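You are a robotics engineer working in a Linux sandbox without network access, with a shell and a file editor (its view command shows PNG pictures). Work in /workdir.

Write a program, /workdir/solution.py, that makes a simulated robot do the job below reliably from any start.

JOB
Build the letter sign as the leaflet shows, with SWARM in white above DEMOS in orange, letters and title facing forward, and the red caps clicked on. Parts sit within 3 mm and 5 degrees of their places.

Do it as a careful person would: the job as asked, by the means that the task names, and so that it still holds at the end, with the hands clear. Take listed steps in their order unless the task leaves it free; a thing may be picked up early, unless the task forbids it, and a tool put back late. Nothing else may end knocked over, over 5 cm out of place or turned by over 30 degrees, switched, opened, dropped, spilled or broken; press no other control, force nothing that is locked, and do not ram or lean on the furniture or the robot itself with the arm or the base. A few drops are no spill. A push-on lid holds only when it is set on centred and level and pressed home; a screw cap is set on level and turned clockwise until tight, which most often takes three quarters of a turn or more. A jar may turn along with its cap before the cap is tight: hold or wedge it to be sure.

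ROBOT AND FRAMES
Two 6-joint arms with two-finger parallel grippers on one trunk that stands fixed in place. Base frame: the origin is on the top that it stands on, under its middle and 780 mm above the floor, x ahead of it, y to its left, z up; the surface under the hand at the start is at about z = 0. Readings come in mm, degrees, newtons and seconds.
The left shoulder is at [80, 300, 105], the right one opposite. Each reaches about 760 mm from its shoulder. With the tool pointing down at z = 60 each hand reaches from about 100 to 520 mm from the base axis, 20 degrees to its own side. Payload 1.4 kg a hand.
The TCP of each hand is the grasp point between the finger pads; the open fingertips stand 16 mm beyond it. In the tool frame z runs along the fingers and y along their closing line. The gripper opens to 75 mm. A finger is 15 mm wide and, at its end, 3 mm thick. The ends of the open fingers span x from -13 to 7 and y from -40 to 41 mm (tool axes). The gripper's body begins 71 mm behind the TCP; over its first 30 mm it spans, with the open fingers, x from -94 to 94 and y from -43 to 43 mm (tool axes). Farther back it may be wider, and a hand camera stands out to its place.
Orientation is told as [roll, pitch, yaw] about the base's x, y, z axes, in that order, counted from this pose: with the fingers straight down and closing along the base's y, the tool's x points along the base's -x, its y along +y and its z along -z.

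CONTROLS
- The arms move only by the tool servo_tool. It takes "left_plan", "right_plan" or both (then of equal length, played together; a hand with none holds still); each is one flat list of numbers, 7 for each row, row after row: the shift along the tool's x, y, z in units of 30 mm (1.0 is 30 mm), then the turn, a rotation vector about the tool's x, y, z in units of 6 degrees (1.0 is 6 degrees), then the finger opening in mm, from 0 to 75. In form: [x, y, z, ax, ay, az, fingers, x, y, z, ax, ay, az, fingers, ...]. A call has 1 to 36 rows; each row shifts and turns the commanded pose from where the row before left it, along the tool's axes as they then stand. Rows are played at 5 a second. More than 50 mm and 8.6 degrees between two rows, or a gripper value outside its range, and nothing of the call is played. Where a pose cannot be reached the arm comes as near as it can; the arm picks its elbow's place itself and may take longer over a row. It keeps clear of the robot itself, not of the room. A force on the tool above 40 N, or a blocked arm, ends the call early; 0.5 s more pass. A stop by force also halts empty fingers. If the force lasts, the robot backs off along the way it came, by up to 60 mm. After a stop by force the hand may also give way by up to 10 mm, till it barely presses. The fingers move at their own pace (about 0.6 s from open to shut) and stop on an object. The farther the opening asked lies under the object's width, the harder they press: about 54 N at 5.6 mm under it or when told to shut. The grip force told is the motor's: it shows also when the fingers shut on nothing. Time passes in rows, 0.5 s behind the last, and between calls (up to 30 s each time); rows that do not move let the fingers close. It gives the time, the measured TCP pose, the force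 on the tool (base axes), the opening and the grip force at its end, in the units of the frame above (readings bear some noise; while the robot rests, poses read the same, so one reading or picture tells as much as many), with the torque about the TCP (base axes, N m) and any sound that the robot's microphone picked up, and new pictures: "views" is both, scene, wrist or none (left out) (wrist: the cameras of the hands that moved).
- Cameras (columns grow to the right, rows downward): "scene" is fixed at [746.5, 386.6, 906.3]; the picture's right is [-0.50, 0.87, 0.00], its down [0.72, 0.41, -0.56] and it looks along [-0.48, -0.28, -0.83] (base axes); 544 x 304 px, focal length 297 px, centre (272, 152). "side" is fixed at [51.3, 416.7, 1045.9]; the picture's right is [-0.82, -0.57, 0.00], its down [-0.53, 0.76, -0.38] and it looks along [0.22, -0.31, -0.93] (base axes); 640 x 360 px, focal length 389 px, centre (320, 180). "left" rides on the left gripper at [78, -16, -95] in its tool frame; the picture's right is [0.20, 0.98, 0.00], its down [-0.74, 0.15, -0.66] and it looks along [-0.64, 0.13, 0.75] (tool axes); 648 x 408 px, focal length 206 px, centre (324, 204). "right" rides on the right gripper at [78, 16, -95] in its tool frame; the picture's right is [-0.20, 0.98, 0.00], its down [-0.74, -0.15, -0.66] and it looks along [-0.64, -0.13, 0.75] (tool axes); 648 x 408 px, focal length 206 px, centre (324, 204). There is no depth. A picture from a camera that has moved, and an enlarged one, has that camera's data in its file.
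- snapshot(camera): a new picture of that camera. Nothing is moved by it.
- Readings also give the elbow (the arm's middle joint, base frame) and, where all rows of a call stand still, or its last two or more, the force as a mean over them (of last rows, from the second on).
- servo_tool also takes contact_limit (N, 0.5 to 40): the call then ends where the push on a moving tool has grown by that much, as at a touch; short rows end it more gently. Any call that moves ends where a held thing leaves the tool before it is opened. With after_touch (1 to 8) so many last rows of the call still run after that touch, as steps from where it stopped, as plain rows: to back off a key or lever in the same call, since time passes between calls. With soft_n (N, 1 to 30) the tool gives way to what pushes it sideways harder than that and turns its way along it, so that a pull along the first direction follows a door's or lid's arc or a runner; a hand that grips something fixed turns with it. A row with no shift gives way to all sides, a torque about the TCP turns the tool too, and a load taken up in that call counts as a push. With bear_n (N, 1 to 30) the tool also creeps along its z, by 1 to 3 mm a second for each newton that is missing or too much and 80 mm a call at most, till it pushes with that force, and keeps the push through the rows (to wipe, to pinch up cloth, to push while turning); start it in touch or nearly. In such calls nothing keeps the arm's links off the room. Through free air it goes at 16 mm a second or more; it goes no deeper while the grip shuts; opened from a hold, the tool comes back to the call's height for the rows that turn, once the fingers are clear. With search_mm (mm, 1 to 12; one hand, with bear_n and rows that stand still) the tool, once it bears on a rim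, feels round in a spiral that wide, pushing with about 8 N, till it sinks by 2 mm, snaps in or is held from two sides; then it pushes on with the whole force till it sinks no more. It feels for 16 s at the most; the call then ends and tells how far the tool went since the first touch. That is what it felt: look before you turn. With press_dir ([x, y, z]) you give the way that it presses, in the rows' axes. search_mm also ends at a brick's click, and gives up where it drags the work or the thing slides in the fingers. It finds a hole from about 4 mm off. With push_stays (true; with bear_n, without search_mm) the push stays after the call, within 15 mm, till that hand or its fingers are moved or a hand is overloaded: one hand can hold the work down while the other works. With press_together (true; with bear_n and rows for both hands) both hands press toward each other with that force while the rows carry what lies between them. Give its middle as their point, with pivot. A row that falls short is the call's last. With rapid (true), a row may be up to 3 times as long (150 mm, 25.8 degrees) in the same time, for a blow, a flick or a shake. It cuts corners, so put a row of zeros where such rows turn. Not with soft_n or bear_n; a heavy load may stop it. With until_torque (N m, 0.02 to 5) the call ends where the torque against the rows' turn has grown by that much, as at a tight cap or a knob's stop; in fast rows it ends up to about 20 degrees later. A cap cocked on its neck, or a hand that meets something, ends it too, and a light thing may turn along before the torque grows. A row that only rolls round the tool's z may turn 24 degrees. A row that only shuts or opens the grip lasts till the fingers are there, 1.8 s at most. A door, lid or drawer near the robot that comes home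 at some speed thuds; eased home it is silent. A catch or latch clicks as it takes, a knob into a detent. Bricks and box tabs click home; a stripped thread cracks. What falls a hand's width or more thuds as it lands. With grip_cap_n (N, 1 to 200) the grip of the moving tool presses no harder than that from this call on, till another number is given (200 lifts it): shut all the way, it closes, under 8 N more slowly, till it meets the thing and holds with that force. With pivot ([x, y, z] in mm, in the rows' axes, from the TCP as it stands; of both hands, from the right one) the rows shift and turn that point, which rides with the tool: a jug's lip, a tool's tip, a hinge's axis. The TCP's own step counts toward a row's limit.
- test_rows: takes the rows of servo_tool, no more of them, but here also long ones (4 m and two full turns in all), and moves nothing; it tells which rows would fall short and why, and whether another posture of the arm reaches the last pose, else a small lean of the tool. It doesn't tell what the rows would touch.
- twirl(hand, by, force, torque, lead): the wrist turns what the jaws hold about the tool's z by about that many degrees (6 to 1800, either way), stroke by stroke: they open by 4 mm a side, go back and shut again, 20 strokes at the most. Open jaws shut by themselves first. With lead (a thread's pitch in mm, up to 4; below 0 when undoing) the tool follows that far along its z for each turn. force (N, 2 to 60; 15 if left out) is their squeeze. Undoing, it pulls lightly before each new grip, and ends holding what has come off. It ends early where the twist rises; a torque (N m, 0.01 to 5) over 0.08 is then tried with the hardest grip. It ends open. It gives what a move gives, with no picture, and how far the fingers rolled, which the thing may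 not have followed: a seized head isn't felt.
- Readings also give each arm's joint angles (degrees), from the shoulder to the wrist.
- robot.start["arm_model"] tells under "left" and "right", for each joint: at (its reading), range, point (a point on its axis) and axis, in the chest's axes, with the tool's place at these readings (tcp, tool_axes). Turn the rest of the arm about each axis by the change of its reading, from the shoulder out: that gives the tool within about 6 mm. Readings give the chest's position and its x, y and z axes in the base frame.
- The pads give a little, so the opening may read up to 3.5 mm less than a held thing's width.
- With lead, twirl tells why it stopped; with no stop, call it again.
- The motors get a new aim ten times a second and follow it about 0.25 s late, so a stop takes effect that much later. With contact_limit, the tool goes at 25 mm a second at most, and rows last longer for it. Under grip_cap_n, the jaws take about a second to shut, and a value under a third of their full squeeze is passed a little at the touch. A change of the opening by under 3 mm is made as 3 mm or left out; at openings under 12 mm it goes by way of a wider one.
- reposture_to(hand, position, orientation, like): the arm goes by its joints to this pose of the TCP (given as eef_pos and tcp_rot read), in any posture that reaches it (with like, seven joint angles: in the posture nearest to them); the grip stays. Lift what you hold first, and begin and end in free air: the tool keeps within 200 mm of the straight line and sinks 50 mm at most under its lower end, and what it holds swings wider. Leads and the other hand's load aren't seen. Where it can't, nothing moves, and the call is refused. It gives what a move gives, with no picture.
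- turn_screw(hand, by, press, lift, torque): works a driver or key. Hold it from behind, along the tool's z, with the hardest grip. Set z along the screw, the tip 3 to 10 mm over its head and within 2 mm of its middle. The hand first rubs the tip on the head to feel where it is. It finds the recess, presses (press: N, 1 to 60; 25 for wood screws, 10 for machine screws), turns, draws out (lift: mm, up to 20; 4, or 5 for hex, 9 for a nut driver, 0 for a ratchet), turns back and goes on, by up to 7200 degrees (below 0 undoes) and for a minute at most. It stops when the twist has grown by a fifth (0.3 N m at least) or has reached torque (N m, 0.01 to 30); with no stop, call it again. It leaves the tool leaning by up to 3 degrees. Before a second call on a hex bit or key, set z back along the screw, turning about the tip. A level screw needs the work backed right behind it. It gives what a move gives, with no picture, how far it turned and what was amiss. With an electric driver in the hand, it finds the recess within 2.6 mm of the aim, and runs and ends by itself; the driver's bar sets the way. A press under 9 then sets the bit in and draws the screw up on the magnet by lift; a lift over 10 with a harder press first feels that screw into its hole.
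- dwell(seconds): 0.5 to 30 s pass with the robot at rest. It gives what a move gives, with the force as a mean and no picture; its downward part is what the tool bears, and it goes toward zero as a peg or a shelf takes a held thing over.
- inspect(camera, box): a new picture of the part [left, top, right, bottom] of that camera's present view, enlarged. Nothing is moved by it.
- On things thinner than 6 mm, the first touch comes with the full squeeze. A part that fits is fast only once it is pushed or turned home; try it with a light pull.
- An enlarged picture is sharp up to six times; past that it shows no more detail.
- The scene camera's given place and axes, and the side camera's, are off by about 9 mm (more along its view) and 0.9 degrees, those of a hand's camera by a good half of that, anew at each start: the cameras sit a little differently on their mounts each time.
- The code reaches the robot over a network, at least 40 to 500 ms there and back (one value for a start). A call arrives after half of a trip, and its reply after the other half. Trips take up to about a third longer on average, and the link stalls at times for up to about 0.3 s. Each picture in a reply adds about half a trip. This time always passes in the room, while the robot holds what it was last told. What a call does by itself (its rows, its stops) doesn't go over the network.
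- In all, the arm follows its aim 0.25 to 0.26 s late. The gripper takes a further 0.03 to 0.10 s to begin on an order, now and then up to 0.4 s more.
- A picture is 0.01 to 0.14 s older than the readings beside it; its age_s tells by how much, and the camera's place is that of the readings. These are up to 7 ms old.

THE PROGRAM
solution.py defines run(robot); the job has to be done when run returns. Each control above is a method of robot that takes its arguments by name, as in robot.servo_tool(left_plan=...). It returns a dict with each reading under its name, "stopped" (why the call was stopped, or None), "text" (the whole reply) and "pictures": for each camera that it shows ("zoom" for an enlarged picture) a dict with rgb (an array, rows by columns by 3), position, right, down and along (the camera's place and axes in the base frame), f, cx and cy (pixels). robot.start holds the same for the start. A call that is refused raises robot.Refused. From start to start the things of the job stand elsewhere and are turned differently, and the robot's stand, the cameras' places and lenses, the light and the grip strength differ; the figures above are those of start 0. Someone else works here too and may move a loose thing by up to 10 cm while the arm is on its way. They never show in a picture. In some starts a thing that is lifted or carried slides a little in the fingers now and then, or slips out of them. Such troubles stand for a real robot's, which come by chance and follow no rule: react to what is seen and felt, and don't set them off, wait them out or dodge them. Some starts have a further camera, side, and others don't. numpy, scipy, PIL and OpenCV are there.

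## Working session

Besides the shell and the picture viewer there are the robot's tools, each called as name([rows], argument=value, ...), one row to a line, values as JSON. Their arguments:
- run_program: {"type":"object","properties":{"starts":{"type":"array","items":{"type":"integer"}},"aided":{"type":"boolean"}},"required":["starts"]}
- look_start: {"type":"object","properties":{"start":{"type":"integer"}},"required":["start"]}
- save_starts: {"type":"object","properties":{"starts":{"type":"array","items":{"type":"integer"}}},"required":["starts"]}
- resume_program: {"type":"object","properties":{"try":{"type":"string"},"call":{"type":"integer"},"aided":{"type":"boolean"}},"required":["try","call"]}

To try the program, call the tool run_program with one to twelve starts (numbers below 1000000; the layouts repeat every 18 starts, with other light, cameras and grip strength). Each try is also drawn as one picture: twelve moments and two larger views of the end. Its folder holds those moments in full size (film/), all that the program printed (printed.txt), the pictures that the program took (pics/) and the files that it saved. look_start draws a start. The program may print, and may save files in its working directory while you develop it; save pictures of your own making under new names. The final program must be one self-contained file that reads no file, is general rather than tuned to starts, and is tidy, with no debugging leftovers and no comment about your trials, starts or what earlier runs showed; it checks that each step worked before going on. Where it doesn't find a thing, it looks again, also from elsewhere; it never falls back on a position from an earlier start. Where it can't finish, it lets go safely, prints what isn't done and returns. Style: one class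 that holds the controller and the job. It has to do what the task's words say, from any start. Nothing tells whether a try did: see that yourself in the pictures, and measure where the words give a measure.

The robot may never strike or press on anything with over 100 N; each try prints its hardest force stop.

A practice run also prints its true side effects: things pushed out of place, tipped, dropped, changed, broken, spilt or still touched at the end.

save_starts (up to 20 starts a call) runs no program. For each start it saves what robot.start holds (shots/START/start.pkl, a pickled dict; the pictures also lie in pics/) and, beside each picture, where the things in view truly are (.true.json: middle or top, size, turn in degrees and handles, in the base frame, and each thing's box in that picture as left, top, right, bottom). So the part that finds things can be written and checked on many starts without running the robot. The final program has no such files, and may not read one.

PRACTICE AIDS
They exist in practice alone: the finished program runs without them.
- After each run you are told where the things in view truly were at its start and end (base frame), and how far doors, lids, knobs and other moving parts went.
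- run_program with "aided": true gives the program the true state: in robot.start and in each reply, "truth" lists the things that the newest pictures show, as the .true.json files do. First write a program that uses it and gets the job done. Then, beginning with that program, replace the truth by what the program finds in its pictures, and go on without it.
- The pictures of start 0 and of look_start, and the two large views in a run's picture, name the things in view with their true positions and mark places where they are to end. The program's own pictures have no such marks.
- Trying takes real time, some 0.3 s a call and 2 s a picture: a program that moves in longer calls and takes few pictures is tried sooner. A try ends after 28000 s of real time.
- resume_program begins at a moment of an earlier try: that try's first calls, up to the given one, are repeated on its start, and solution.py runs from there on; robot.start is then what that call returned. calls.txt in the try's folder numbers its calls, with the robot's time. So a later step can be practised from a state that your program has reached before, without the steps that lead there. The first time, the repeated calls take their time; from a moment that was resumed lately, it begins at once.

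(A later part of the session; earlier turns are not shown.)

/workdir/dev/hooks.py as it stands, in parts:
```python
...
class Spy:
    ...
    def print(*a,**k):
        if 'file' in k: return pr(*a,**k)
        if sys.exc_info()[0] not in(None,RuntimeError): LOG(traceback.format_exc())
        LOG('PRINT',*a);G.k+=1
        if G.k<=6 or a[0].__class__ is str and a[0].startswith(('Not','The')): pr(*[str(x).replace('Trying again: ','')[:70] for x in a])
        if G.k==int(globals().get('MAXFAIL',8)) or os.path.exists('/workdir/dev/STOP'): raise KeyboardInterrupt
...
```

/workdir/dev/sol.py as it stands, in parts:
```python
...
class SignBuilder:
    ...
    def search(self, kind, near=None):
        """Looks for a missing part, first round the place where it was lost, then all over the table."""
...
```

```bash
cd /workdir; cat dev/mo.py; python3 dev/mo.py runs/020_start3 2 1 223 229 232 243
```

```text
import sys,cv2,numpy as np,glob
# mo.py rundir cols scale names...
d=glob.glob(f'/workdir/runs/{sys.argv[1]}*')[0];cols=int(sys.argv[2]);sc=float(sys.argv[3]);ims=[]
for n in sys.argv[4:]:
    im=cv2.imread(f'{d}/o{int(n):03d}.jpg') if n.isdigit() else cv2.imread(glob.glob(f'{d}/{n}')[0])
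    if im is None: im=np.zeros((408,648,3),'u1')
    im=cv2.resize(im,(int(648*sc),int(408*sc)),interpolation=cv2.INTER_AREA);cv2.putText(im,n[-14:],(4,14),0,.5,(0,0,255),1);ims.append(im)
while len(ims)%cols: ims.append(ims[0]*0)
cv2.imwrite('/workdir/v/a.png',np.vstack([np.hstack(ims[i:i+cols]) for i in range(0,len(ims),cols)]))Traceback (most recent call last):
  File "/workdir/dev/mo.py", line 3, in <module>
    d=glob.glob(f'/workdir/runs/{sys.argv[1]}*')[0];cols=int(sys.argv[2]);sc=float(sys.argv[3]);ims=[]
      ~~~~~~~~~~~~~~~~~~~~~~~~~~~~~~~~~~~~~~~~~~^^^
IndexError: list index out of range
```

View /workdir/v/a.png

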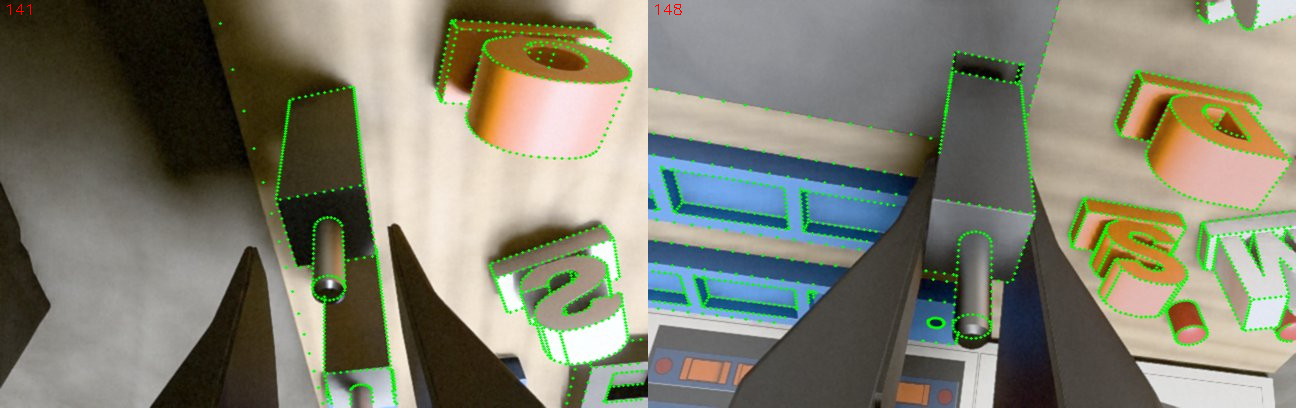

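```bash
cd /workdir; python3 dev/mo.py 020_start3 2 1 227 229 232 243
```

```text
(no output)
```

View /workdir/v/a.png

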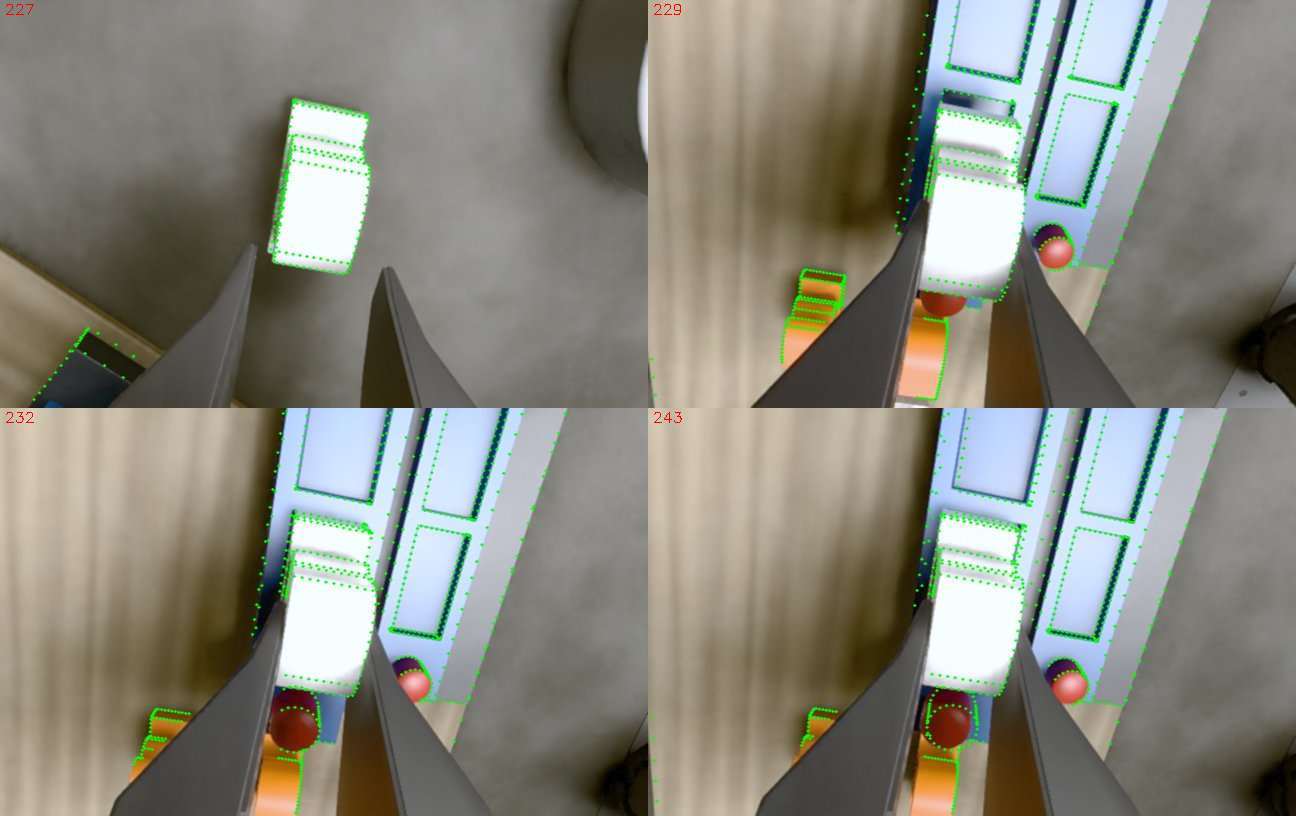

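```bash
cd /workdir; cat > dev/st.py <<'E'
import sys,re,glob,numpy as np
for f in sorted(glob.glob(f'/workdir/runs/{sys.argv[1]}*/log.txt')):
    print('==',f.split('/')[-2]);L=open(f).read().split('\n');cur=None
    def flush():
        global cur
        if cur: 
            d=np.sum(cur['d'],0) if cur['d'] else np.zeros(6)
            big=abs(d[:3]).max()>1.5 or abs(d[3:]).max()>2
            if big or cur['n']>1 or len(sys.argv)>2: print(f"{cur['at']:12s}{cur['name'][:16]:16s} d",np.round(d,1),'sup',cur['s'][:3],'heights',cur['h'][:8])
        cur=None
    for l in L:
        if 'PLACE' in l:
            flush();cur=dict(name=l.split('PLACE ')[1].split('[')[0],d=[],s=[],h=[],at=l.split(']')[0][1:],n=0,open=True)
        elif cur and ' see#' in l and cur['open']:
            m=re.search(r'f\d+ (\S+) (\S+) d \[(.*?)\]',l);cur['d'].append(np.array(m[3].split(),float));cur['s'].append(m[2]);
            if ' f206' in l and (not cur['h'] or cur.get('last')!='see'): cur['n']+=1
            cur['last']='see'
        elif cur and ' height ' in l: cur['h'].append(round(float(l.split()[-1]),1));cur['last']='h'
        elif ' fingers' in l or 'PRINT' in l: flush()
E
python3 dev/st.py 020
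```

```text
== 020_start0
129 182s    title            d [-0.2  0.1 -2.1  0.3 -0.9  0. ] sup ['0.67', '0.71', '0.71'] heights [0.0]
206 283s    right riser      d [-0.2 -2.5 -7.2 -3.9  0.2 -0.5] sup ['0.50', '0.64', '0.61'] heights [0.2]
234 315s    upper rail       d [-0.1  0.   0.1  0.   0.   0. ] sup ['0.74', '0.74', '0.74'] heights [18.1, 0.0]
271 360s    lower rail       d [-1.3 -0.2 -3.2 -0.2  0.   0.3] sup ['0.75', '0.75', '0.75'] heights [-0.6]
== 020_start1
161 198s    stage            d [-0.1  0.6 -1.8  0.1  0.   0.1] sup ['0.75', '0.86'] heights []
246 306s    upper rail       d [ 0.1 -0.1 -0.1  0.1 -0.3  0.1] sup ['0.56', '0.56', '0.56'] heights [18.1, 0.7]
268 330s    lower rail       d [-0.1  0.   0.2  0.   0.3  0. ] sup ['0.64', '0.64', '0.65'] heights [-0.5]
316 392s    upper left cap   d [ 0.7 -0.2 -1.6  3.2  0.5  0. ] sup ['0.62', '0.66', '0.75'] heights [0.1, 0.1, -0.5, -1.3]
347 423s    lower right cap  d [ 0.1  2.3 -3.  -3.   2.2  0. ] sup ['0.62', '0.71', '0.76'] heights [8.6, 8.6, 8.7, 8.7, 8.3, 8.3, 8.2, 8.2]
402 470s    lower right cap  d [ 0.4  0.4 -0.3 -0.6 -0.8  0. ] sup ['0.77', '0.68', '0.74'] heights [7.4, 7.4, 6.8, 7.4, 7.6, 7.6, 7.1, 7.6]
467 527s    lower right cap  d [-0.2 -0.3  1.   3.5 -0.6  0. ] sup ['0.54', '0.67', '0.72'] heights [8.3, 8.3, 7.9, 7.9, 7.0, 8.0, 8.9, 8.9]
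539 587s    upper right cap  d [ 0.2  0.  -1.7  0.1  1.2  0. ] sup ['0.56', '0.65', '0.67'] heights [10.8, 10.8, 0.3, 0.3, -0.9, -1.7]
583 632s    white S          d [ 0.6  0.5 -3.   0.8 -0.5 -0.4] sup ['0.48', '0.59', '0.64'] heights [-1.1]
829 943s    orange O         d [ 0.4  0.7  0.4  0.5 -1.2 -0.8] sup ['0.65', '0.75', '0.73'] heights [5.7, 5.5, 6.3, 5.3, 5.5, -1.1]
925 1020s   orange S         d [-1.4 -0.2 -1.9 -0.5 -0.3 -0.1] sup ['0.53', '0.60', '0.58'] heights [-0.9]
== 020_start2
254 358s    upper rail       d [-0.1  0.  -1.7  0.  -0.1  0.1] sup ['0.63', '0.65', '0.66'] heights [20.7, 0.6]
276 381s    lower rail       d [-0.1 -0.1  0.6 -0.1 -0.1  0.1] sup ['0.64', '0.63', '0.63'] heights [-0.7]
297 408s    lower left cap   d [ 0.4  0.8 -1.8  0.6 -1.4  0.3] sup ['0.62', '0.75', '0.79'] heights [9.1, 9.1, 8.6, 8.6, 8.9, 8.9, 9.2, 9.2]
362 464s    lower left cap   d [-0.1  0.3 -0.7 -2.1  4.   0. ] sup ['0.83', '0.76', '0.68'] heights [1.7, 1.7, -1.2, -2.4]
393 501s    upper left cap   d [ 1.  -1.7 -1.4 -2.8 -1.1  0. ] sup ['0.52', '0.68', '0.73'] heights [9.5, 9.5, 9.0, 9.0, 8.8, 8.8, 9.2, 9.2]
471 573s    lower right cap  d [ 0.4  4.3  2.8 18.4 -3.6  0.4] sup ['0.71', '0.79', '0.84'] heights [5.6, 5.6, 4.5, 4.0, 2.3, -3.4, -10.4, -1.0]
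656 790s    upper right cap  d [-1.   1.3 -1.6 -3.1 -0.6  0. ] sup ['0.63', '0.64', '0.60'] heights [0.6, 0.6, -1.1, -2.7]
687 825s    white S          d [ 1.2 -0.5  0.4 -0.7 -0.4  0.1] sup ['0.53', '0.58', '0.63'] heights [5.0, -1.2]
729 865s    white W          d [ 4.3  0.6 -6.1  0.6 -2.7 -0.1] sup ['0.62', '0.70', '0.69'] heights [6.2, -0.8]
793 947s    stage            d [-0.2  0.9  0.   2.1  0.   0. ] sup ['0.58', '0.63'] heights []
828 1011s   white A          d [ 1.2 -0.1  0.4  0.2 -0.4  1. ] sup ['0.69', '0.73', '0.67'] heights [5.9, 0.9]
895 1088s   white R          d [ 0.3  0.1 -4.1  0.  -1.4 -0.2] sup ['0.54', '0.67', '0.68'] heights [-0.1]
1039 1279s  orange S         d [-2.3 -0.3 -3.9  0.  -2.2  0.2] sup ['0.53', '0.61', '0.54'] heights [0.3]
== 020_start3
212 285s    upper rail       d [ 0.2  0.  -0.3  0.  -0.2  0.1] sup ['0.65', '0.65', '0.65'] heights [20.7, 0.4]
236 311s    lower rail       d [ 0.2 -0.1  0.5 -0.5 -0.1  0. ] sup ['0.65', '0.65', '0.67'] heights [0.0]
257 338s    lower left cap   d [ 1.7 -0.1 -2.3  0.4  0.1  0. ] sup ['0.67', '0.67', '0.72'] heights [8.4, 8.4, 1.8, 1.8, -1.0, -2.0]
326 414s    lower right cap  d [-0.5  0.7 -1.8  0.2  0.6  0. ] sup ['0.63', '0.77', '0.77'] heights [7.7, 7.7]
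361 456s    upper right cap  d [ 1.1 -1.8 -1.5  0.8  0.1  0. ] sup ['0.59', '0.65', '0.67'] heights [9.6, 9.6, 9.0, 9.0, 9.3, 9.3, 9.6, 9.6]
443 542s    upper right cap  d [ 0.7  1.2 -1.1 -2.8 -0.9 -0.1] sup ['0.76', '0.78', '0.73'] heights [8.3, 8.3, 9.4, 9.4, 2.3, 2.3, -1.7]
510 617s    white S          d [-1.  -0.2  4.3 -1.3  5.7  0.3] sup ['0.48', '0.57', '0.50'] heights [6.5, 6.8, 12.1, 6.3, 6.5, 6.7]
570 670s    white S          d [ 0.6  0.   2.  -0.3  0.5 -0.2] sup ['0.50', '0.50', '0.48'] heights [8.9, 9.2, 14.2, 8.4, 8.1, 8.2]
642 734s    stage            d [-1.5  0.   3.4 -0.6  4.6  0.4] sup ['0.59', '0.51'] heights []
648 747s    stage            d [ 1.6 -0.2  1.3 -0.4 -1.6 -0.1] sup ['0.42', '0.40'] heights []
653 759s    stage            d [-1.8  0.3 -1.   0.3  2.   0.1] sup ['0.48', '0.47'] heights []
== 020_start4
236 318s    upper rail       d [-0.1  0.  -0.3 -0.6  0.2  0. ] sup ['0.61', '0.61', '0.62'] heights [18.6, 1.0]
258 342s    lower rail       d [-0.5 -0.1 -2.6  0.   0.1  0.3] sup ['0.66', '0.66', '0.65'] heights [-1.0]
306 407s    lower left cap   d [-1.7  0.4 -2.1 -0.3  1.3  0. ] sup ['0.67', '0.82', '0.88'] heights [8.6, 8.6, 8.4, 8.4, 9.0, 9.0, 9.5, 9.5]
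388 490s    upper left cap   d [-0.9  1.5 -2.2 -3.  -0.2  0. ] sup ['0.74', '0.75', '0.69'] heights [8.9, 8.9, 8.9, 8.9, -0.9, -0.9, -1.2, -2.0]
441 544s    lower right cap  d [-1.4  0.8 -1.9 -1.   1.7 -0.1] sup ['0.64', '0.68', '0.79'] heights [7.0, 7.0, 6.3, 6.7, 7.0, 7.0, 6.6, 6.8]
615 749s    white A          d [ 0.5  0.4  0.2  0.4 -0.2  0. ] sup ['0.66', '0.79', '0.76'] heights [8.4, 5.8, 0.4]
687 827s    white M          d [ 0.8 -0.4 -5.4 -0.4 -2.9  0. ] sup ['0.37', '0.54', '0.58'] heights [1.7]
766 918s    orange M         d [ 0.4  0.2 -3.9  0.4  1.2  0. ] sup ['0.65', '0.78', '0.80'] heights [-1.5]
== 020_start7
121 153s    title            d [ 0.2 -3.4 -0.7 -5.9 -0.2  0.6] sup ['0.63', '0.65', '0.59'] heights [8.2, -0.3]
232 277s    upper rail       d [ 0.   0.   0.1  0.   0.1 -0.1] sup ['0.64', '0.67', '0.66'] heights [18.9, 0.5]
258 299s    lower rail       d [ 0.2  0.  -0.4  0.  -0.1  0.2] sup ['0.66', '0.68', '0.66'] heights [1.3]
279 323s    lower left cap   d [ 0.8  0.5 -2.1  0.2 -0.4  0. ] sup ['0.52', '0.73', '0.72'] heights [5.6, 5.6, -0.8]
338 385s    lower right cap  d [-0.7  0.4 -1.4 -0.6  0.7  0. ] sup ['0.78', '0.87', '0.87'] heights [8.3, 8.3, 7.8, 7.8]
380 430s    upper right cap  d [ 1.1  1.  -0.9 -0.2  0.9  0.1] sup ['0.60', '0.72', '0.68'] heights [10.2, 10.2, 9.6, 9.6, 1.0, 1.0, -1.0]
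== 020_start8
128 194s    title            d [ 0.4  0.   0.4 -0.2 -0.3  0.4] sup ['0.62', '0.71', '0.68'] heights [8.2, -0.2]
216 314s    upper rail       d [ 0.3  0.1 -0.3  0.1  0.   0.1] sup ['0.69', '0.69', '0.68'] heights [18.9, 0.3]
238 342s    lower rail       d [ 0.4  0.1  0.9  0.1 -0.2 -0.1] sup ['0.65', '0.67', '0.67'] heights [0.3]
323 462s    lower right cap  d [-0.7 -0.2  0.3 -0.8  0.5  0. ] sup ['0.86', '0.80', '0.77'] heights [10.1, 10.1, -0.1, -0.1, -1.6]
419 647s    upper right cap  d [ 0.2 -0.9 -1.1  1.6  2.2  0. ] sup ['0.68', '0.71', '0.78'] heights [9.1, 9.1, 8.2, 8.2, 2.7, 2.7, -2.6]
704 1053s   orange S         d [-0.1  0.4  0.3  0.4 -0.3  0.1] sup ['0.60', '0.67', '0.67'] heights [6.4, 6.5, 2.9]
== 020_start9
129 154s    title            d [ 0.   0.1  0.5 -0.5  0.  -0.2] sup ['0.85', '0.91', '0.89'] heights [7.7, -0.2]
205 246s    right riser      d [-0.5 -0.4  1.6 -0.1  0.6  0.1] sup ['0.67', '0.79', '0.85'] heights [0.7]
234 274s    upper rail       d [-0.5  0.2  0.4  0.2  0.2 -0.1] sup ['0.73', '0.73', '0.72'] heights [19.6, 0.4]
258 297s    lower rail       d [ 0.2  0.1 -0.1  0.1 -0.1  0.1] sup ['0.75', '0.75', '0.75'] heights [-1.6]
285 322s    lower left cap   d [ 0.4 -0.4 -1.8  0.2 -0.2  0. ] sup ['0.76', '0.79', '0.79'] heights [-1.2, -1.2, -2.0]
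313 351s    upper left cap   d [ 0.8  0.3 -1.5  0.1  3.4  0. ] sup ['0.65', '0.71', '0.61'] heights [9.7, 9.7, 9.6, 9.6, -0.0, -0.0, -1.0]
421 474s    stage            d [-0.2  0.3 -1.3  2.1  0.1 -0.1] sup ['0.84', '0.79'] heights []
```

```bash
cd /workdir; grep -l search_mm dev/*.py src_old/* 2>/dev/null; awk '/SEAT 6 /,0' runs/020_start0/log.txt | cut -c1-190 | head -48
```

```text
[287 377s] SEAT 6 lower left cap cpu 46
[287 377s] GRASP lower left cap cap@[469 354  15] yaw5 tilt0 left cost 1.3 w18.0 lean 0 at [ 0.  0. 24.]
[288 383s]  travel left [   1   27   -2  -27    0 -100] [465 355  52] err [ 0.2 -0.3  0.9 -0.1 -0.1 -0. ]
[289 383s]  see#146 f206 cap 0.66 d [ 0.  -0.   0.2 -0.1 -0.   0.2] tool [-0.3 -0.3  0.2 -0.1  0.1 -0.1] rail73 base49 oD71 oS65 cap79 cap82 riser83
[290 383s]  see#147 f442 cap 0.70 d [ 0.1  0.1  0.  -0.2 -0.2  0.5] tool [-0.1 -0.1  0.1 -0.   0.   0. ] base32 oS68 cap86
[290 383s]  miss 4.45
[291 385s]  glide [ 4.2 -1.1 -2.9] err [-0.5  0.8  0.5] [-0.2  0.1 -0.2] q [ 0.1 -0.3  0.3 -0.2  0.   0.1] F [-0.1, -0.8, 0.3]
[292 385s]  see#148 f436 cap 0.73 d [-0.2  0.5 -0.  -0.1  0.   0.2] tool [-0.4  0.2  0.  -0.1 -0.  -0. ] base34 oS68 cap85
[292 385s]  miss 0.35
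[293 386s]  glide [  0.4  -0.3 -19.5] err [-4.1  0.1 -1.3] [ 0.3 -0.1 -0. ] q [ 0.  -0.5  1.  -0.2 -0.  -0. ] F [0.3, -0.2, 0.4]
[294 388s]  glide [ 4.1 -0.1  1.3] err [-4.8  0.1 -1.9] [ 0.5 -0.1  0. ] q [ 0.  -0.5  1.2 -0.2 -0.  -0. ] F [-1.5, 0.6, 0.7]
[294 388s] PRINT Trying again: the fingers met something beside the cap
[295 389s]  glide [ 0.   0.1 28. ] err [-2.8 -0.1 -1.1] [ 0.2 -0.   0.1] q [-0.  -0.4  0.8 -0.2  0.  -0.1] F [0.6, -0.1, -1.3]
[296 391s]  travel left [  7  27 -13 -13 -16 -80] [438 347  91] err [ 0.3 -0.1  1.1 -0.5  0.  -0.2]
[299 394s]  travel left [-18  23   5 -43  32 -31] [459 288  82] err [ 0.  -0.3  0.9  0.2  0.1 -0. ]
[301 394s] IDENT cap@[469 354  15] yaw6 tilt0 -> cap@[465 354  15] yaw6 tilt0 [150, 152] cap 32/0.70 cap 31/0.69 cap 9/0.43
[301 394s] GRASP lower left cap cap@[437 529  15] yaw5 tilt0 left cost 1.3 w18.0 lean 0 at [ 0.  0. 24.]
[302 401s]  travel left [ 37  43 -28 -17  -1  60] [431 530  51] err [ 0.5 -0.4  1.3 -0.4  0.  -0.5]
[303 401s]  see#153 f206 cap 0.82 d [ 0.8  1.1  0.3 -0.2 -0.  -0. ] tool [ 0.2 -0.2  0.4  0.  -0.2 -0. ] board88 oM67 wW74 wM80
[304 401s]  see#154 f434 cap 0.76 d [ 0.1 -0.1 -0.1  0.1 -0.1 -0. ] tool [-0.1 -0.  -0.1  0.  -0.  -0. ] board87 wM81
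[304 401s]  miss 6.77
[305 403s]  glide [ 6.6  0.  -2.4] err [-3.   1.2 -1.2] [ 0.1  0.1 -0.2] q [ 0.4 -0.5  1.1 -0.6 -0.2 -0.2] F [-3.0, -2.4, -0.2]
[306 403s]  see#155 f427 cap 0.79 d [-0.3 -0.2 -0.1  0.1 -0.1  0.4] tool [-0.2 -0.3 -0.1  0.  -0.  -0. ] board88 wM76
[306 403s]  miss 3.08
[307 404s]  glide [ 2.7 -1.5 -1.9] err [-5.5  0.3 -6.3] [-0.7  0.3 -0.1] q [ 0.4 -0.2  1.8 -0.8  0.1 -0.3] F [-2.2, -1.7, 0.7]
[308 404s]  see#156 f408 cap 0.79 d [-0.5 -0.   0.   0.1 -0.   0.1] tool [-0.1 -0.5  0.1  0.  -0.  -0. ] board88 wM76
[308 404s]  miss 5.15
[309 406s]  glide [ 4.9 -0.4  5.4] err [-5.3 -0.1 -4.9] [-0.8  0.5 -0. ] q [ 0.4  0.   1.1 -0.2 -0.  -0.4] F [-1.5, -0.7, 0.4]
[310 406s]  see#157 f410 cap 0.78 d [-0.1  0.2 -0.1  0.1 -0.   0.2] tool [ 0.2 -0.  -0.1 -0.  -0.   0. ] board87 wM79
[311 407s]  glide [  5.3   0.4 -10.2] err [-5.6 -0.7 -3.1] [-0.7  0.5  0.1] q [ 0.4 -0.2  1.1 -0.  -0.1 -0.5] F [-0.8, -0.2, 0.9]
[312 408s]  glide [5.6 0.7 3.1] err [-5.4 -0.5 -3.2] [-0.7  0.5  0.1] q [ 0.4 -0.1  1.  -0.1 -0.1 -0.5] F [-0.2, -0.2, -0.3]
[312 408s] PRINT Trying again: the fingers met something beside the cap
[313 410s]  glide [ 0.2  0.  28. ] err [-3.2 -2.  -2.9] [-0.5  0.3  0.1] q [ 0.1 -0.3  1.3 -0.4 -0.  -0.2] F [0.1, 0.1, 0.1]
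[314 411s]  travel left [ 39  27 -26  -9   5  55] [380 527 146] err [ 0.4 -0.4  1.1 -0.4 -0.4 -0.5]
[317 415s]  travel left [ 65  23  -2 -11 -28  92] [317 554 121] err [ 0.7  0.   0.4  0.3  0.  -1. ]
[319 415s] IDENT cap@[438 530  15] yaw6 tilt1 -> DROPPED [159, 161] cap -18/0.26 cap -22/0.17 cap -23/0.19
[319 415s] SEARCH cap [438.19 530.19   5.81]
[320 418s]  travel left [ 61  16   3 -27 -31  77] [343 553 137] err [ 0.6  0.1  0.3  0.5 -0.2 -0.4]
[322 423s]  travel left [ 36  17  -1 -28 -27 -10] [390 452 113] err [ 0.3 -0.3  0.9 -0.3  0.   0.2]
[324 425s]  travel left [  7  27 -22 -18   7  16] [458 358 133] err [-0.  -0.8  1.8 -0.9  0.1  0.2]
[326 430s]  travel left [ 47  34 -15 -30 -16  97] [446 573  78] err [ 0.2 -0.2  1.3 -0.4  0.2 -0.3]
[328 432s]  travel left [ 65  23  -2 -11 -28  92] [319 552 120] err [ 0.3 -0.3  0.9 -0.1  0.2 -0.4]
[331 435s]  travel left [ 38   6  15 -15 -12 101] [331 406 109] err [ 0.5 -0.2  0.6  0.1 -0.2 -0.3]
[333 435s] IDENT cap@[432 528  15] yaw-5 tilt0 -> cap@[432 528  15] yaw-5 tilt0 [167, 169] cap 36/0.74 cap 36/0.74 cap 11/0.46
[333 435s] GRASP lower left cap cap@[432 528  15] yaw-5 tilt0 left cost 1.4 w18.0 lean 0 at [ 0.  0. 24.]
[334 442s]  travel left [ 28  44 -29 -16   0 -46] [430 528  50] err [ 0.1 -0.6  1.8 -1.2  0.1  0.2]
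[335 442s]  see#170 f206 cap 0.73 d [-0.  -0.6 -0.2 -0.1  0.2 -0.6] tool [-0.2  0.7 -0.2 -0.1 -0.   0.1] board94 oS7 cap45 cap71 cap76 wM68
[336 442s]  see#171 f443 cap 0.74 d [-0.1  0.  -0.1  0.  -0.1  0.3] tool [-0.1 -0.1 -0.  -0.1 -0.  -0. ] board55 cap84 wM79
```

```bash
cd /workdir; awk '/^\[347 /,/^\[372 /' runs/020_start1/log.txt | cut -c1-150; python3 dev/mo.py 020_start1 2 1 $(awk '/^\[347 /,/^\[372 /' runs/020_start1/log.txt | grep -o 'see#[0-9]*' | cut -c5- | sed -n '2p;4p') $(awk '/^\[297 /,/^\[320 /' runs/020_start1/log.txt | grep -o 'see#[0-9]*' | cut -c5- | sed -n '2p') $(awk '/^\[335 /,/^\[347 /' runs/020_start1/log.txt | grep -o 'see#[0-9]*' | cut -c5- | tail -1)
```

```text
[347 423s]  glide [ 0.  0. 16.] err [-0.7 -0.2 -1.6] [-0.1  0.3 -0. ] q [0.  0.2 0.1 0.  0.  0. ] F [0.9, 0.3, -1.1]
[347 423s] PLACE lower right cap [268.  19.  38.] tilt 0 lean 0
[348 429s]  travel left [-61  20  -1 -18   3 -75] [267  19  89] err [-0.   0.1 -0.1  0.1  0.1  0.2]
[349 429s]  see#164 f206 cap 0.62 d [-0.3  0.6 -0.9 -1.9  1.8 -0. ] tool [ 0.2 -0.   0.   0.1 -0.  -0. ] rail74 board90 base37 oO54 oE58 wA56 riser54 
[350 429s]  see#165 f459 cap 0.71 d [ 0.3  0.8 -0.6  1.3 -0.5 -0. ] tool [-0. -0. -0. -0.  0.  0.] rail66 board95 base54 oE84 riser76 wS60 rail74
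[351 431s]  glide [ 1.7  0.9 -6.1] err [-1.4  0.2 -1.4] [0.2 0.  0.1] q [-0.2  0.   0.3 -0.1 -0.   0.1] F [-0.5, 0.2, 0.4]
[352 431s]  see#166 f457 cap 0.76 d [ 0.   0.1 -0.1  0.3 -0.  -0. ] tool [ 0.   0.5 -0.3 -0.1 -0.  -0. ] rail67 board90 base51 oE48 riser68 wS55 rail7
[353 432s]  glide [ 0.9  0.1 -2.3] err [ 0.5  0.6 -0.2] [-0.1  0.3 -0. ] q [-0.  -0.1  0.2 -0.2  0.3  0.1] F [0.2, -0.1, 1.3]
[354 432s]  see#167 f457 cap 0.76 d [ 0.   0.1 -0.1  0.2 -0.  -0. ] tool [ 0.  -0.1 -0.1 -0.   0.   0. ] rail68 board95 base52 riser71 wS56 rail81
[354 432s]  miss 0.88
[355 433s]  glide [-0.4 -0.7 -1.3] err [ 0.2 -0.   0.6] [-0.1 -0.1  0. ] q [ 0.  -0.1  0.  -0.  -0.  -0. ] F [-0.2, 0.1, -0.1]
[356 433s]  see#168 f456 cap 0.78 d [ 0.   0.1 -0.1  0.1 -0.  -0. ] tool [ 0.1 -0.4  0.2  0.   0.   0. ] rail66 board95 base50 riser66 wS53 rail81
[356 433s]  miss 0.25
[357 435s]  glide [  0.   -0.4 -16.8] err [-0.3  0.7 10. ] [-0.5  0.6  0.2] q [-0.3 -0.9 -0.9  1.5  0.7  0.1] F [-0.4, -1.6, 9.2]
[357 435s]  height 8.60
[357 435s]  height 8.60
[358 436s]  glide [ 0.3 -0.6 17.5] err [-1.4  1.3 -3.7] [0.4 0.  0.1] q [-0.1 -0.   0.9 -0.5 -0.  -0. ] F [0.4, 0.0, -0.3]
[359 436s]  see#169 f206 cap 0.73 d [-0.2  0.1 -0.5 -1.6  1.2 -0. ] tool [-0.   0.4 -0.2 -0.1  0.   0.1] rail72 board90 base45 oO52 oE56 wA54 riser54 
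[360 436s]  see#170 f460 cap 0.67 d [ 0.2  0.2 -0.1  0.4 -0.4  0. ] tool [-0.1  0.1 -0.   0.  -0.  -0. ] rail67 board89 base48 oE72 riser70 wS56 rail7
[361 438s]  glide [ 1.5 -0.  -2.1] err [-0.6  0.4 -0.7] [ 0.1  0.1 -0. ] q [-0.1 -0.   0.2 -0.1  0.   0.1] F [0.6, -1.9, 1.8]
[362 438s]  see#171 f460 cap 0.75 d [ 0.   0.   0.1  0.5 -0.3  0. ] tool [ 0.1 -0.  -0.   0.   0.  -0.1] rail69 board90 base45 oE71 riser68 wS50 rail8
[363 439s]  glide [ 0.4 -0.7 -2.9] err [0.1 0.3 1.5] [-0.2  0.1 -0.1] q [-0.  -0.2  0.   0.   0.1  0.2] F [0.9, -0.3, 0.4]
[364 439s]  see#172 f459 cap 0.75 d [ 0.   0.   0.   0.3 -0.2  0. ] tool [ 0.2 -0.   0.1 -0.   0.   0. ] rail70 board95 base44 riser67 wS49 rail80
[364 439s]  miss 0.64
[365 441s]  glide [ -0.3  -0.7 -19.3] err [ 0.   0.5 10.1] [-0.3  0.4  0. ] q [-0.1 -0.6 -1.4  1.9  0.4  0.1] F [-1.0, -0.1, 7.0]
[365 441s]  height 8.70
[365 441s]  height 8.70
[366 442s]  glide [-0.1 -0.5 17.4] err [-1.1  0.6 -1.2] [0.3 0.1 0.1] q [-0.1  0.1  0.2  0.1 -0.   0. ] F [0.3, -0.5, -1.6]
[367 442s]  see#173 f206 cap 0.69 d [ 0.   0.1 -0.2 -0.2  0.2 -0. ] tool [ 0.   0.3 -0.  -0.1  0.   0.1] rail72 board90 base44 oO54 oE59 wA53 riser53 
[368 442s]  see#174 f464 cap 0.71 d [ 0.  -0.   0.1  0.2 -0.1 -0. ] tool [-0.1  0.  -0.1  0.  -0.  -0. ] rail67 board95 base52 oE76 riser74 wS54 rail7
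[369 444s]  glide [ 2.2 -0.2 -4.7] err [ 0.6 -0.2  0.1] [-0.3  0.   0. ] q [ 0.  -0.1  0.2 -0.3  0.1 -0.1] F [-1.1, 0.2, 0.8]
[370 444s]  see#175 f462 cap 0.77 d [-0.  -0.   0.1  0.1 -0.1 -0. ] tool [-0.1 -0.2 -0.1  0.  -0.  -0. ] rail68 board95 base48 riser71 wS55 rail80
[371 445s]  glide [-0.4  0.1 -3.8] err [ 0.1  0.5 -0.9] [ 0.2 -0.  -0.1] q [ 0.1  0.1  0.   0.  -0.1 -0. ] F [-0.4, 0.6, 0.9]
[372 445s]  see#176 f459 cap 0.78 d [ 0.  -0.   0.   0.1 -0.1 -0. ] tool [ 0.2  0.1  0.3 -0.   0.  -0. ] rail70 board94 base44 riser68 wS56 rail80
```

View /workdir/v/a.png

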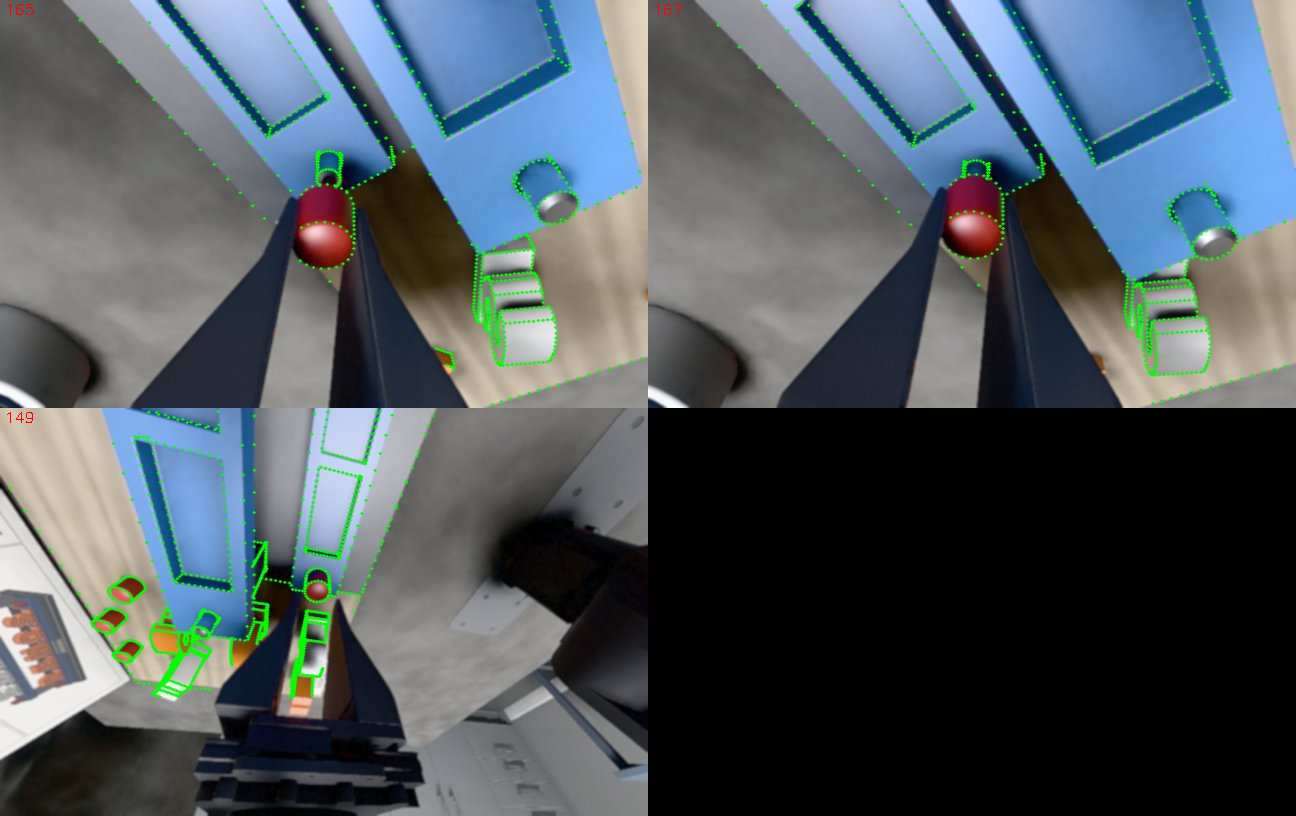

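```bash
cd /workdir; grep -E "travel left|REJOIN" runs/020_start0/log.txt | sed -n '8,60p' | cut -c1-110 | awk 'NR%2==1'; awk '/^\[225 /,/^\[272 /' runs/020_start0/log.txt | grep -v see# | cut -c1-150
```

```text
[31 46s]  travel left [-43 -27  23 -11  -2  55] [162 149 180] err [-0.1 -0.1  0.1 -0.2 -0.   0.1]
[35 51s]  travel left [ -2 -34  29 -13  21 -33] [204 378 185] err [-0.1 -0.3 -0.1  0.1  0.1  0.3]
[39 57s]  travel left [ -45    2   -6  -15  -26 -103] [289  22 218] err [ 0.1  0.4 -0.3  0.3  0.1 -0. ]
[49 93s]  travel left [  51  -35   43  -48  -28 -100] [274 490 161] err [-0.   0.   0.1 -0.   0.2 -0.6]
[63 103s]  travel left [-76  18   2 -66  30 -45] [ 294 -126  158] err [ 0.   0.4 -0.2  0.1  0.1  0. ]
[78 119s]  travel left [-56  46 -48 -50 -10  33] [ 372 -232  170] err [ 0.1  0.8 -1.3  0.2 -0.2  0.2]
[88 129s]  travel left [  1  22 -18  -9  29  68] [433 352 151] err [-0.1 -0.1  0.4 -0.2 -0.1 -0.1]
[100 140s]  travel left [-45  -5  45 -65 -38  98] [188  -4  87] err [-0.1  0.   0.  -0.4  0.4  0.7]
[109 149s]  travel left [ 44  22  -5 -35 -19  98] [451 537 127] err [-0.  -0.   0.   0.3  0.3  0.3]
[123 176s]  travel left [-67  47 -39 -16  -4 -21] [ 253 -108   62] err [-0.   0.3 -0.1 -0.1  0.1  0.2]
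[146 201s]  travel left [  8 -22   5 -22   0   0] [311 338 262] err [ 0.2 -0.8  0.3  0.1 -0.1 -0.4]
[172 252s]  travel left [ -1   6  15 -22  -1   3] [322 296  98] err [-0.1 -0.3  0.3 -0.   0.2 -0.3]
[228 310s]  travel left [-30  24   1 -30  -6 -58] [399 140  51] err [ 0.  -0.1  0.6 -0.4  0.1  0.2]
[252 334s]  travel left [-28  42 -26 -18  -1 -60] [468 135  52] err [-0.1  0.   0.2 -0.2 -0.1  0.2]
[261 344s]  travel left [ -50   42  -44  -13   15 -104] [459 -30 150] err [-0.1  0.1  0.   0.2  0.   0.2]
[272 367s]  travel left [-49   1  22 -29   2 -39] [265 131  87] err [-0.3 -0.2  0.1 -0.2 -0.6  0.4]
[296 391s]  travel left [  7  27 -13 -13 -16 -80] [438 347  91] err [ 0.3 -0.1  1.1 -0.5  0.  -0.2]
[302 401s]  travel left [ 37  43 -28 -17  -1  60] [431 530  51] err [ 0.5 -0.4  1.3 -0.4  0.  -0.5]
[317 415s]  travel left [ 65  23  -2 -11 -28  92] [317 554 121] err [ 0.7  0.   0.4  0.3  0.  -1. ]
[322 423s]  travel left [ 36  17  -1 -28 -27 -10] [390 452 113] err [ 0.3 -0.3  0.9 -0.3  0.   0.2]
[326 430s]  travel left [ 47  34 -15 -30 -16  97] [446 573  78] err [ 0.2 -0.2  1.3 -0.4  0.2 -0.3]
[331 435s]  travel left [ 38   6  15 -15 -12 101] [331 406 109] err [ 0.5 -0.2  0.6  0.1 -0.2 -0.3]
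[344 451s]  travel left [ 41  30 -28 -34 -16 -60] [455 620 154] err [0.  0.1 0.3 0.5 0.1 0.1]
[350 458s]  travel left [ 26  36 -16 -21  -1 -84] [429 528  52] err [ 0.2 -0.5  1.3 -0.8  0.   0.3]
[363 470s]  travel left [ 32   9  -4 -15 -41 -44] [378 395 175] err [ 0.1 -0.1  0.5  0.1  0.3 -0.2]
[378 488s]  travel left [ 38   6  15 -15 -12 101] [332 406 109] err [ 0.  -0.4  0.5  0.1  0.4  0.2]
[384 496s]  travel left [ 22  31  -9 -24  -1  41] [425 412  51] err [-0.1 -0.4  1.3 -0.4  0.   0.2]
[226 301s] VERIFY right riser [ 0.5  0.   0.  -0.  -0.  -0.3] ok
[226 301s] SEAT 4 upper rail cpu 43
[226 301s] GRASP upper rail rail@[400 135  14] yaw90 tilt0 left cost 1.5 w38.0 lean 6 at [ 1. -0. 23.]
[227 306s]  travel right [ -8 -22   5 -22   0   0] [ 315 -333  265] err [-0.1  0.1 -0.2  0.3 -0.   0.5]
[228 310s]  travel left [-30  24   1 -30  -6 -58] [399 140  51] err [ 0.  -0.1  0.6 -0.4  0.1  0.2]
[230 310s]  miss 1.42
[231 312s]  glide [  0.7  -3.4 -21.6] err [ 0.   1.2 -0.7] [-0.   0.1 -0.1] q [ 0.1 -0.1  0.3 -0.2  0.1 -0.1] F [0.4, 0.5, 0.8]
[233 314s]  fingers 0 -> 37.3 54.3
[234 315s]  glide [ 0.  0. 16.] err [-0.2  0.1 -2.7] [ 0.1  0.1 -0. ] q [-0.   0.2  0.4 -0.4  0.   0. ] F [-0.1, 0.2, -1.1]
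[234 315s] PLACE upper rail [324. 135.  83.] tilt 0 lean 6
[235 318s]  travel left [-37   9  -1 -13  -6 -51] [322 138 148] err [-0.2 -0.3  0.7 -0.2  0.   0.2]
[238 320s]  glide [ 2.8  0.4 -6.8] err [-0.6 -0.4  0.3] [0.3 0.1 0.2] q [-0.1  0.2 -0.3  0.4 -0.1 -0.1] F [-1.3, -0.4, -0.3]
[240 322s]  glide [ 0.4  0.7 -3.8] err [-1.   0.2 -0.3] [0.2 0.1 0.1] q [-0.1  0.   0.1  0.2 -0.  -0.1] F [1.6, -1.0, 0.2]
[241 322s]  miss 1.45
[242 323s]  glide [ 1.  -0.1 -1. ] err [-0.6 -0.1 -1.4] [0. 0. 0.] q [-0.1 -0.1  0.4 -0.3 -0.   0. ] F [1.4, -0.1, 0.7]
[243 323s]  miss 0.97
[244 324s]  glide [  0.6   0.2 -10.6] err [-0.6 -0.  -1.1] [0.1 0.1 0. ] q [-0.1 -0.   0.3 -0.2  0.   0. ] F [2.2, -0.6, -0.4]
[244 324s]  height 18.07
[245 326s]  glide [  0.5   0.  -19.4] err [-0.7  0.4  1.5] [-0.  0.  0.] q [-0.  -0.2 -0.1  0.3  0.   0. ] F [1.5, -0.9, 1.8]
[245 326s]  height 0.02
[248 330s]  fingers 44.0 -> 44.6 0.1
[249 331s]  glide [ 0.   2.4 22.9] err [-1.8 -0.6 -0.9] [0.1 0.1 0.1] q [-0.3 -0.2  0.4 -0.1  0.   0.2] F [0.5, 0.3, -1.1]
[251 331s] VERIFY upper rail [-0.  -0.5  0.1  0.1 -0.  -0. ] ok
[251 331s] SEAT 5 lower rail cpu 44
[251 331s] GRASP lower rail rail@[469 136  14] yaw90 tilt0 left cost 3.7 w38.0 lean 0 at [ 0.  0. 23.]
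[252 334s]  travel left [-28  42 -26 -18  -1 -60] [468 135  52] err [-0.1  0.   0.2 -0.2 -0.1  0.2]
[254 334s]  miss 1.38
[255 336s]  glide [  0.9   1.1 -22.6] err [-2.   0.4 -1.7] [-0.   0.1 -0.1] q [-0.1 -0.4  1.1 -0.7  0.1  0.2] F [-0.2, 0.4, 0.8]
[256 337s]  glide [ 2.  -0.4  1.7] err [-2.9  1.2 -2.7] [0.8 0.5 0.2] q [-0.1  0.2  0.3  0.4  0.1 -0.1] F [-2.8, 1.0, -0.4]
[256 337s] PRINT Trying again: the fingers met something beside the rail
[257 339s]  glide [ 0.4 -0.2 28. ] err [-1.6  0.7 -1.4] [ 0.1  0.1 -0. ] q [-0.  -0.3  0.9 -0.5  0.   0. ] F [-0.9, 0.7, -0.7]
[258 340s]  travel left [-28  29 -21 -14 -18 -60] [415 109 111] err [ 0.   0.2  0.1 -0.2  0.4 -0. ]
[261 344s]  travel left [ -50   42  -44  -13   15 -104] [459 -30 150] err [-0.1  0.1  0.   0.2  0.   0.2]
[263 344s] IDENT rail@[470 135  14] yaw90 tilt0 -> rail@[469 135  14] yaw90 tilt0 [134, 136] rail 108/0.67 rail 58/0.54 rail 23/0.46
[263 344s] GRASP lower rail rail@[469 135  14] yaw90 tilt0 left cost 3.8 w38.0 lean 0 at [ 0.  0. 23.]
[264 353s]  travel left [-17  33 -11 -24  -1 109] [468 136  52] err [ 0.  -0.2  0.7 -0.5 -0.1 -0.4]
[266 353s]  miss 1.12
[267 355s]  glide [  1.   -0.3 -22.2] err [-2.3  0.9 -0.5] [-0.3 -0.1  0.2] q [ 0.  -0.2  0.4  0.1  0.  -0.2] F [-0.3, 0.5, 0.4]
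[268 356s]  glide [ 2.3 -0.9  0.5] err [-1.   0.5 -1. ] [-0.1 -0.1  0.1] q [ 0.  -0.1  0.4 -0.2  0.  -0.1] F [-1.3, 0.9, -1.4]
[270 358s]  fingers 0 -> 37.6 54.3
[271 360s]  glide [ 0.  0. 16.] err [-1.8  0.5 -0.5] [-0.1 -0.1  0. ] q [-0.  -0.3  0.5 -0.1  0.   0. ] F [0.9, -0.6, -1.7]
[271 360s] PLACE lower rail [269. 135.  44.] tilt 5 lean 5
[272 367s]  travel left [-49   1  22 -29   2 -39] [265 131  87] err [-0.3 -0.2  0.1 -0.2 -0.6  0.4]
```

```bash
cd /workdir; awk '/^\[272 /,/^\[288 /' runs/020_start0/log.txt | grep -v see# | cut -c1-150; cat > dev/st2.py <<'E'
import sys,re,glob,numpy as np
np.set_printoptions(precision=1,suppress=True,linewidth=200)
for f in sorted(glob.glob(f'/workdir/runs/{sys.argv[1]}*/log.txt')):
    D={'left':[],'right':[]};side=None
    for l in open(f):
        if ' travel ' in l: side=l.split()[3]
        m=re.match(r'\[(\d+) .*glide \[.*?\] err \[(.*?)\].*F \[(.*?)\]',l)
        if m and np.linalg.norm(eval(m[3]))<3: D[side].append([int(m[1]),*map(float,m[2].split())])
    for s,d in D.items():
        d=np.array(d)
        if len(d)>10: print(f.split('/')[-2][4:],s[0],' '.join(f'{int(c[0,0])}:'+','.join(f'{x:.1f}' for x in c[:,1:].mean(0)) for c in np.array_split(d,min(7,len(d)//10))),'sd',d[:,1:].std(0))
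E
python3 dev/st2.py 020
```

```text
[272 367s]  travel left [-49   1  22 -29   2 -39] [265 131  87] err [-0.3 -0.2  0.1 -0.2 -0.6  0.4]
[275 369s]  glide [ 1.4  1.2 -5. ] err [-1.   0.3 -1.1] [0.  0.4 0.2] q [-0.3  0.1  0.2  0.   0.2  0.1] F [0.3, 0.2, -0.3]
[277 370s]  glide [ 1.  -0.5 -2.4] err [-1.3  0.3  0.3] [0.2 0.1 0.1] q [-0.1 -0.  -0.   0.3 -0.1  0.1] F [0.3, -0.5, -1.7]
[278 370s]  miss 2.04
[279 371s]  glide [ 1.6  0.2 -1.7] err [-0.7 -0.1  0.4] [-0.1  0.2  0.1] q [-0.2 -0.  -0.   0.2  0.2  0.1] F [1.0, -0.1, -0.8]
[280 371s]  miss 0.93
[281 373s]  glide [  0.6   0.  -11.8] err [ 0.1 -0.8  0.2] [-0.1  0.2 -0. ] q [-0.2  0.2 -0.2  0.1  0.2  0.2] F [0.6, -0.6, 0.2]
[281 373s]  height -0.62
[284 376s]  fingers 44.0 -> 44.6 0.0
[285 377s]  glide [-1.7 -0.  18.9] err [-1.2  0.3 -1.3] [0.1 0.1 0.1] q [-0.2 -0.   0.3 -0.2  0.   0.1] F [0.8, 0.8, -0.7]
[287 377s] VERIFY lower rail [ 0.6  0.5  0.2  0.3 -0.  -0. ] ok
[287 377s] SEAT 6 lower left cap cpu 46
[287 377s] GRASP lower left cap cap@[469 354  15] yaw5 tilt0 left cost 1.3 w18.0 lean 0 at [ 0.  0. 24.]
[288 383s]  travel left [   1   27   -2  -27    0 -100] [465 355  52] err [ 0.2 -0.3  0.9 -0.1 -0.1 -0. ]
start0 l 126:-0.4,-0.0,-0.1 181:-0.6,0.1,-0.4 249:-1.3,0.2,-0.7 291:-3.6,-0.1,-2.5 341:-2.7,-1.2,-2.6 375:-2.5,-1.2,-2.2 sd [1.6 0.8 1.6]
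start0 r 150:-0.4,0.1,-0.9 sd [1.3 0.6 1.5]
start1 l 130:-0.1,0.0,-0.6 276:-0.2,0.4,-0.3 366:-0.1,-0.0,0.2 448:0.1,-0.1,0.1 519:-0.0,-0.1,-0.1 638:-0.2,-0.0,-0.0 753:-0.0,-0.4,0.2 sd [0.7 0.6 1.2]
start1 r 158:-0.2,-0.5,0.0 821:2.4,-0.7,-0.4 857:2.1,0.7,-0.4 883:1.9,0.1,1.1 sd [1.4 0.9 2.4]
start2 l 202:-0.0,-0.0,-0.2 327:-0.2,-0.1,0.2 415:-0.2,-0.0,-0.1 512:-0.5,-0.4,0.0 646:-0.6,-0.8,-0.6 733:-0.4,-0.6,-0.2 914:-0.0,0.2,-0.1 sd [0.9 0.9 1.3]
start2 r 164:-0.0,0.0,-0.1 236:-0.2,-0.3,-0.3 760:0.4,0.5,0.3 813:-0.2,0.3,-0.3 971:-0.1,0.2,-0.1 sd [0.9 0.8 1.3]
start3 l 119:-0.1,0.4,-0.1 223:0.4,-0.1,0.6 296:0.2,0.6,-0.3 367:0.3,0.3,0.5 417:0.4,0.5,0.5 538:0.2,0.1,-0.2 589:-0.2,0.4,-0.6 sd [0.8 0.7 1.9]
start3 r 144:-0.3,0.2,-0.2 440:-0.0,0.3,-0.6 468:-0.1,-0.1,0.2 sd [0.6 0.6 1.1]
start4 l 134:-0.1,-0.1,-0.4 262:-0.0,-0.2,-0.1 347:-0.1,-0.1,-0.2 416:0.3,0.0,-0.1 490:0.1,-0.5,-0.1 591:0.3,-0.5,-0.7 720:0.4,0.0,-0.1 sd [0.9 0.8 1.1]
start4 r 117:-0.0,-0.4,0.2 216:-0.3,-0.1,0.1 615:0.6,0.5,-0.3 647:0.1,0.4,-0.4 sd [0.8 0.7 1.6]
start7 l 173:0.3,0.4,-1.1 258:-0.2,-0.2,0.2 315:-0.4,-0.5,0.3 380:-0.2,-0.0,0.3 458:-0.1,-0.1,0.1 538:-0.3,0.2,0.7 613:-0.3,-0.4,0.0 sd [0.8 1.  1.7]
start7 r 116:0.0,0.0,-0.3 147:-0.5,-0.2,-0.7 207:-0.7,0.2,-0.2 442:0.1,0.0,-0.6 602:-0.7,-0.3,-0.9 sd [0.9 0.8 1.6]
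start8 l 257:-0.2,-0.2,-0.0 300:-0.4,-0.4,-0.3 366:0.3,-0.4,0.0 487:-0.6,-0.3,-0.2 590:0.0,0.0,-0.0 654:0.0,-0.4,0.3 718:-0.3,-0.6,1.2 sd [0.8 0.8 1.9]
start8 r 123:0.2,0.0,-0.2 170:-0.2,0.2,0.2 213:0.1,-0.0,-0.2 394:-0.1,-0.1,-0.3 433:-0.2,0.2,0.2 535:0.1,-0.4,-0.7 628:-0.1,0.4,0.3 sd [0.8 0.9 1.4]
start9 l 202:-0.0,0.3,0.7 266:-0.3,0.1,-0.2 331:-0.9,-0.0,0.1 398:-0.3,0.2,-0.4 491:-0.1,0.1,0.0 559:-0.7,0.6,0.2 617:-0.0,-0.0,-0.5 sd [0.7 0.7 1.1]
start9 r 124:-0.7,0.1,-0.5 155:-0.4,-0.1,-0.9 197:0.4,0.0,0.1 653:0.3,0.2,0.2 sd [0.8 0.6 1.2]
```

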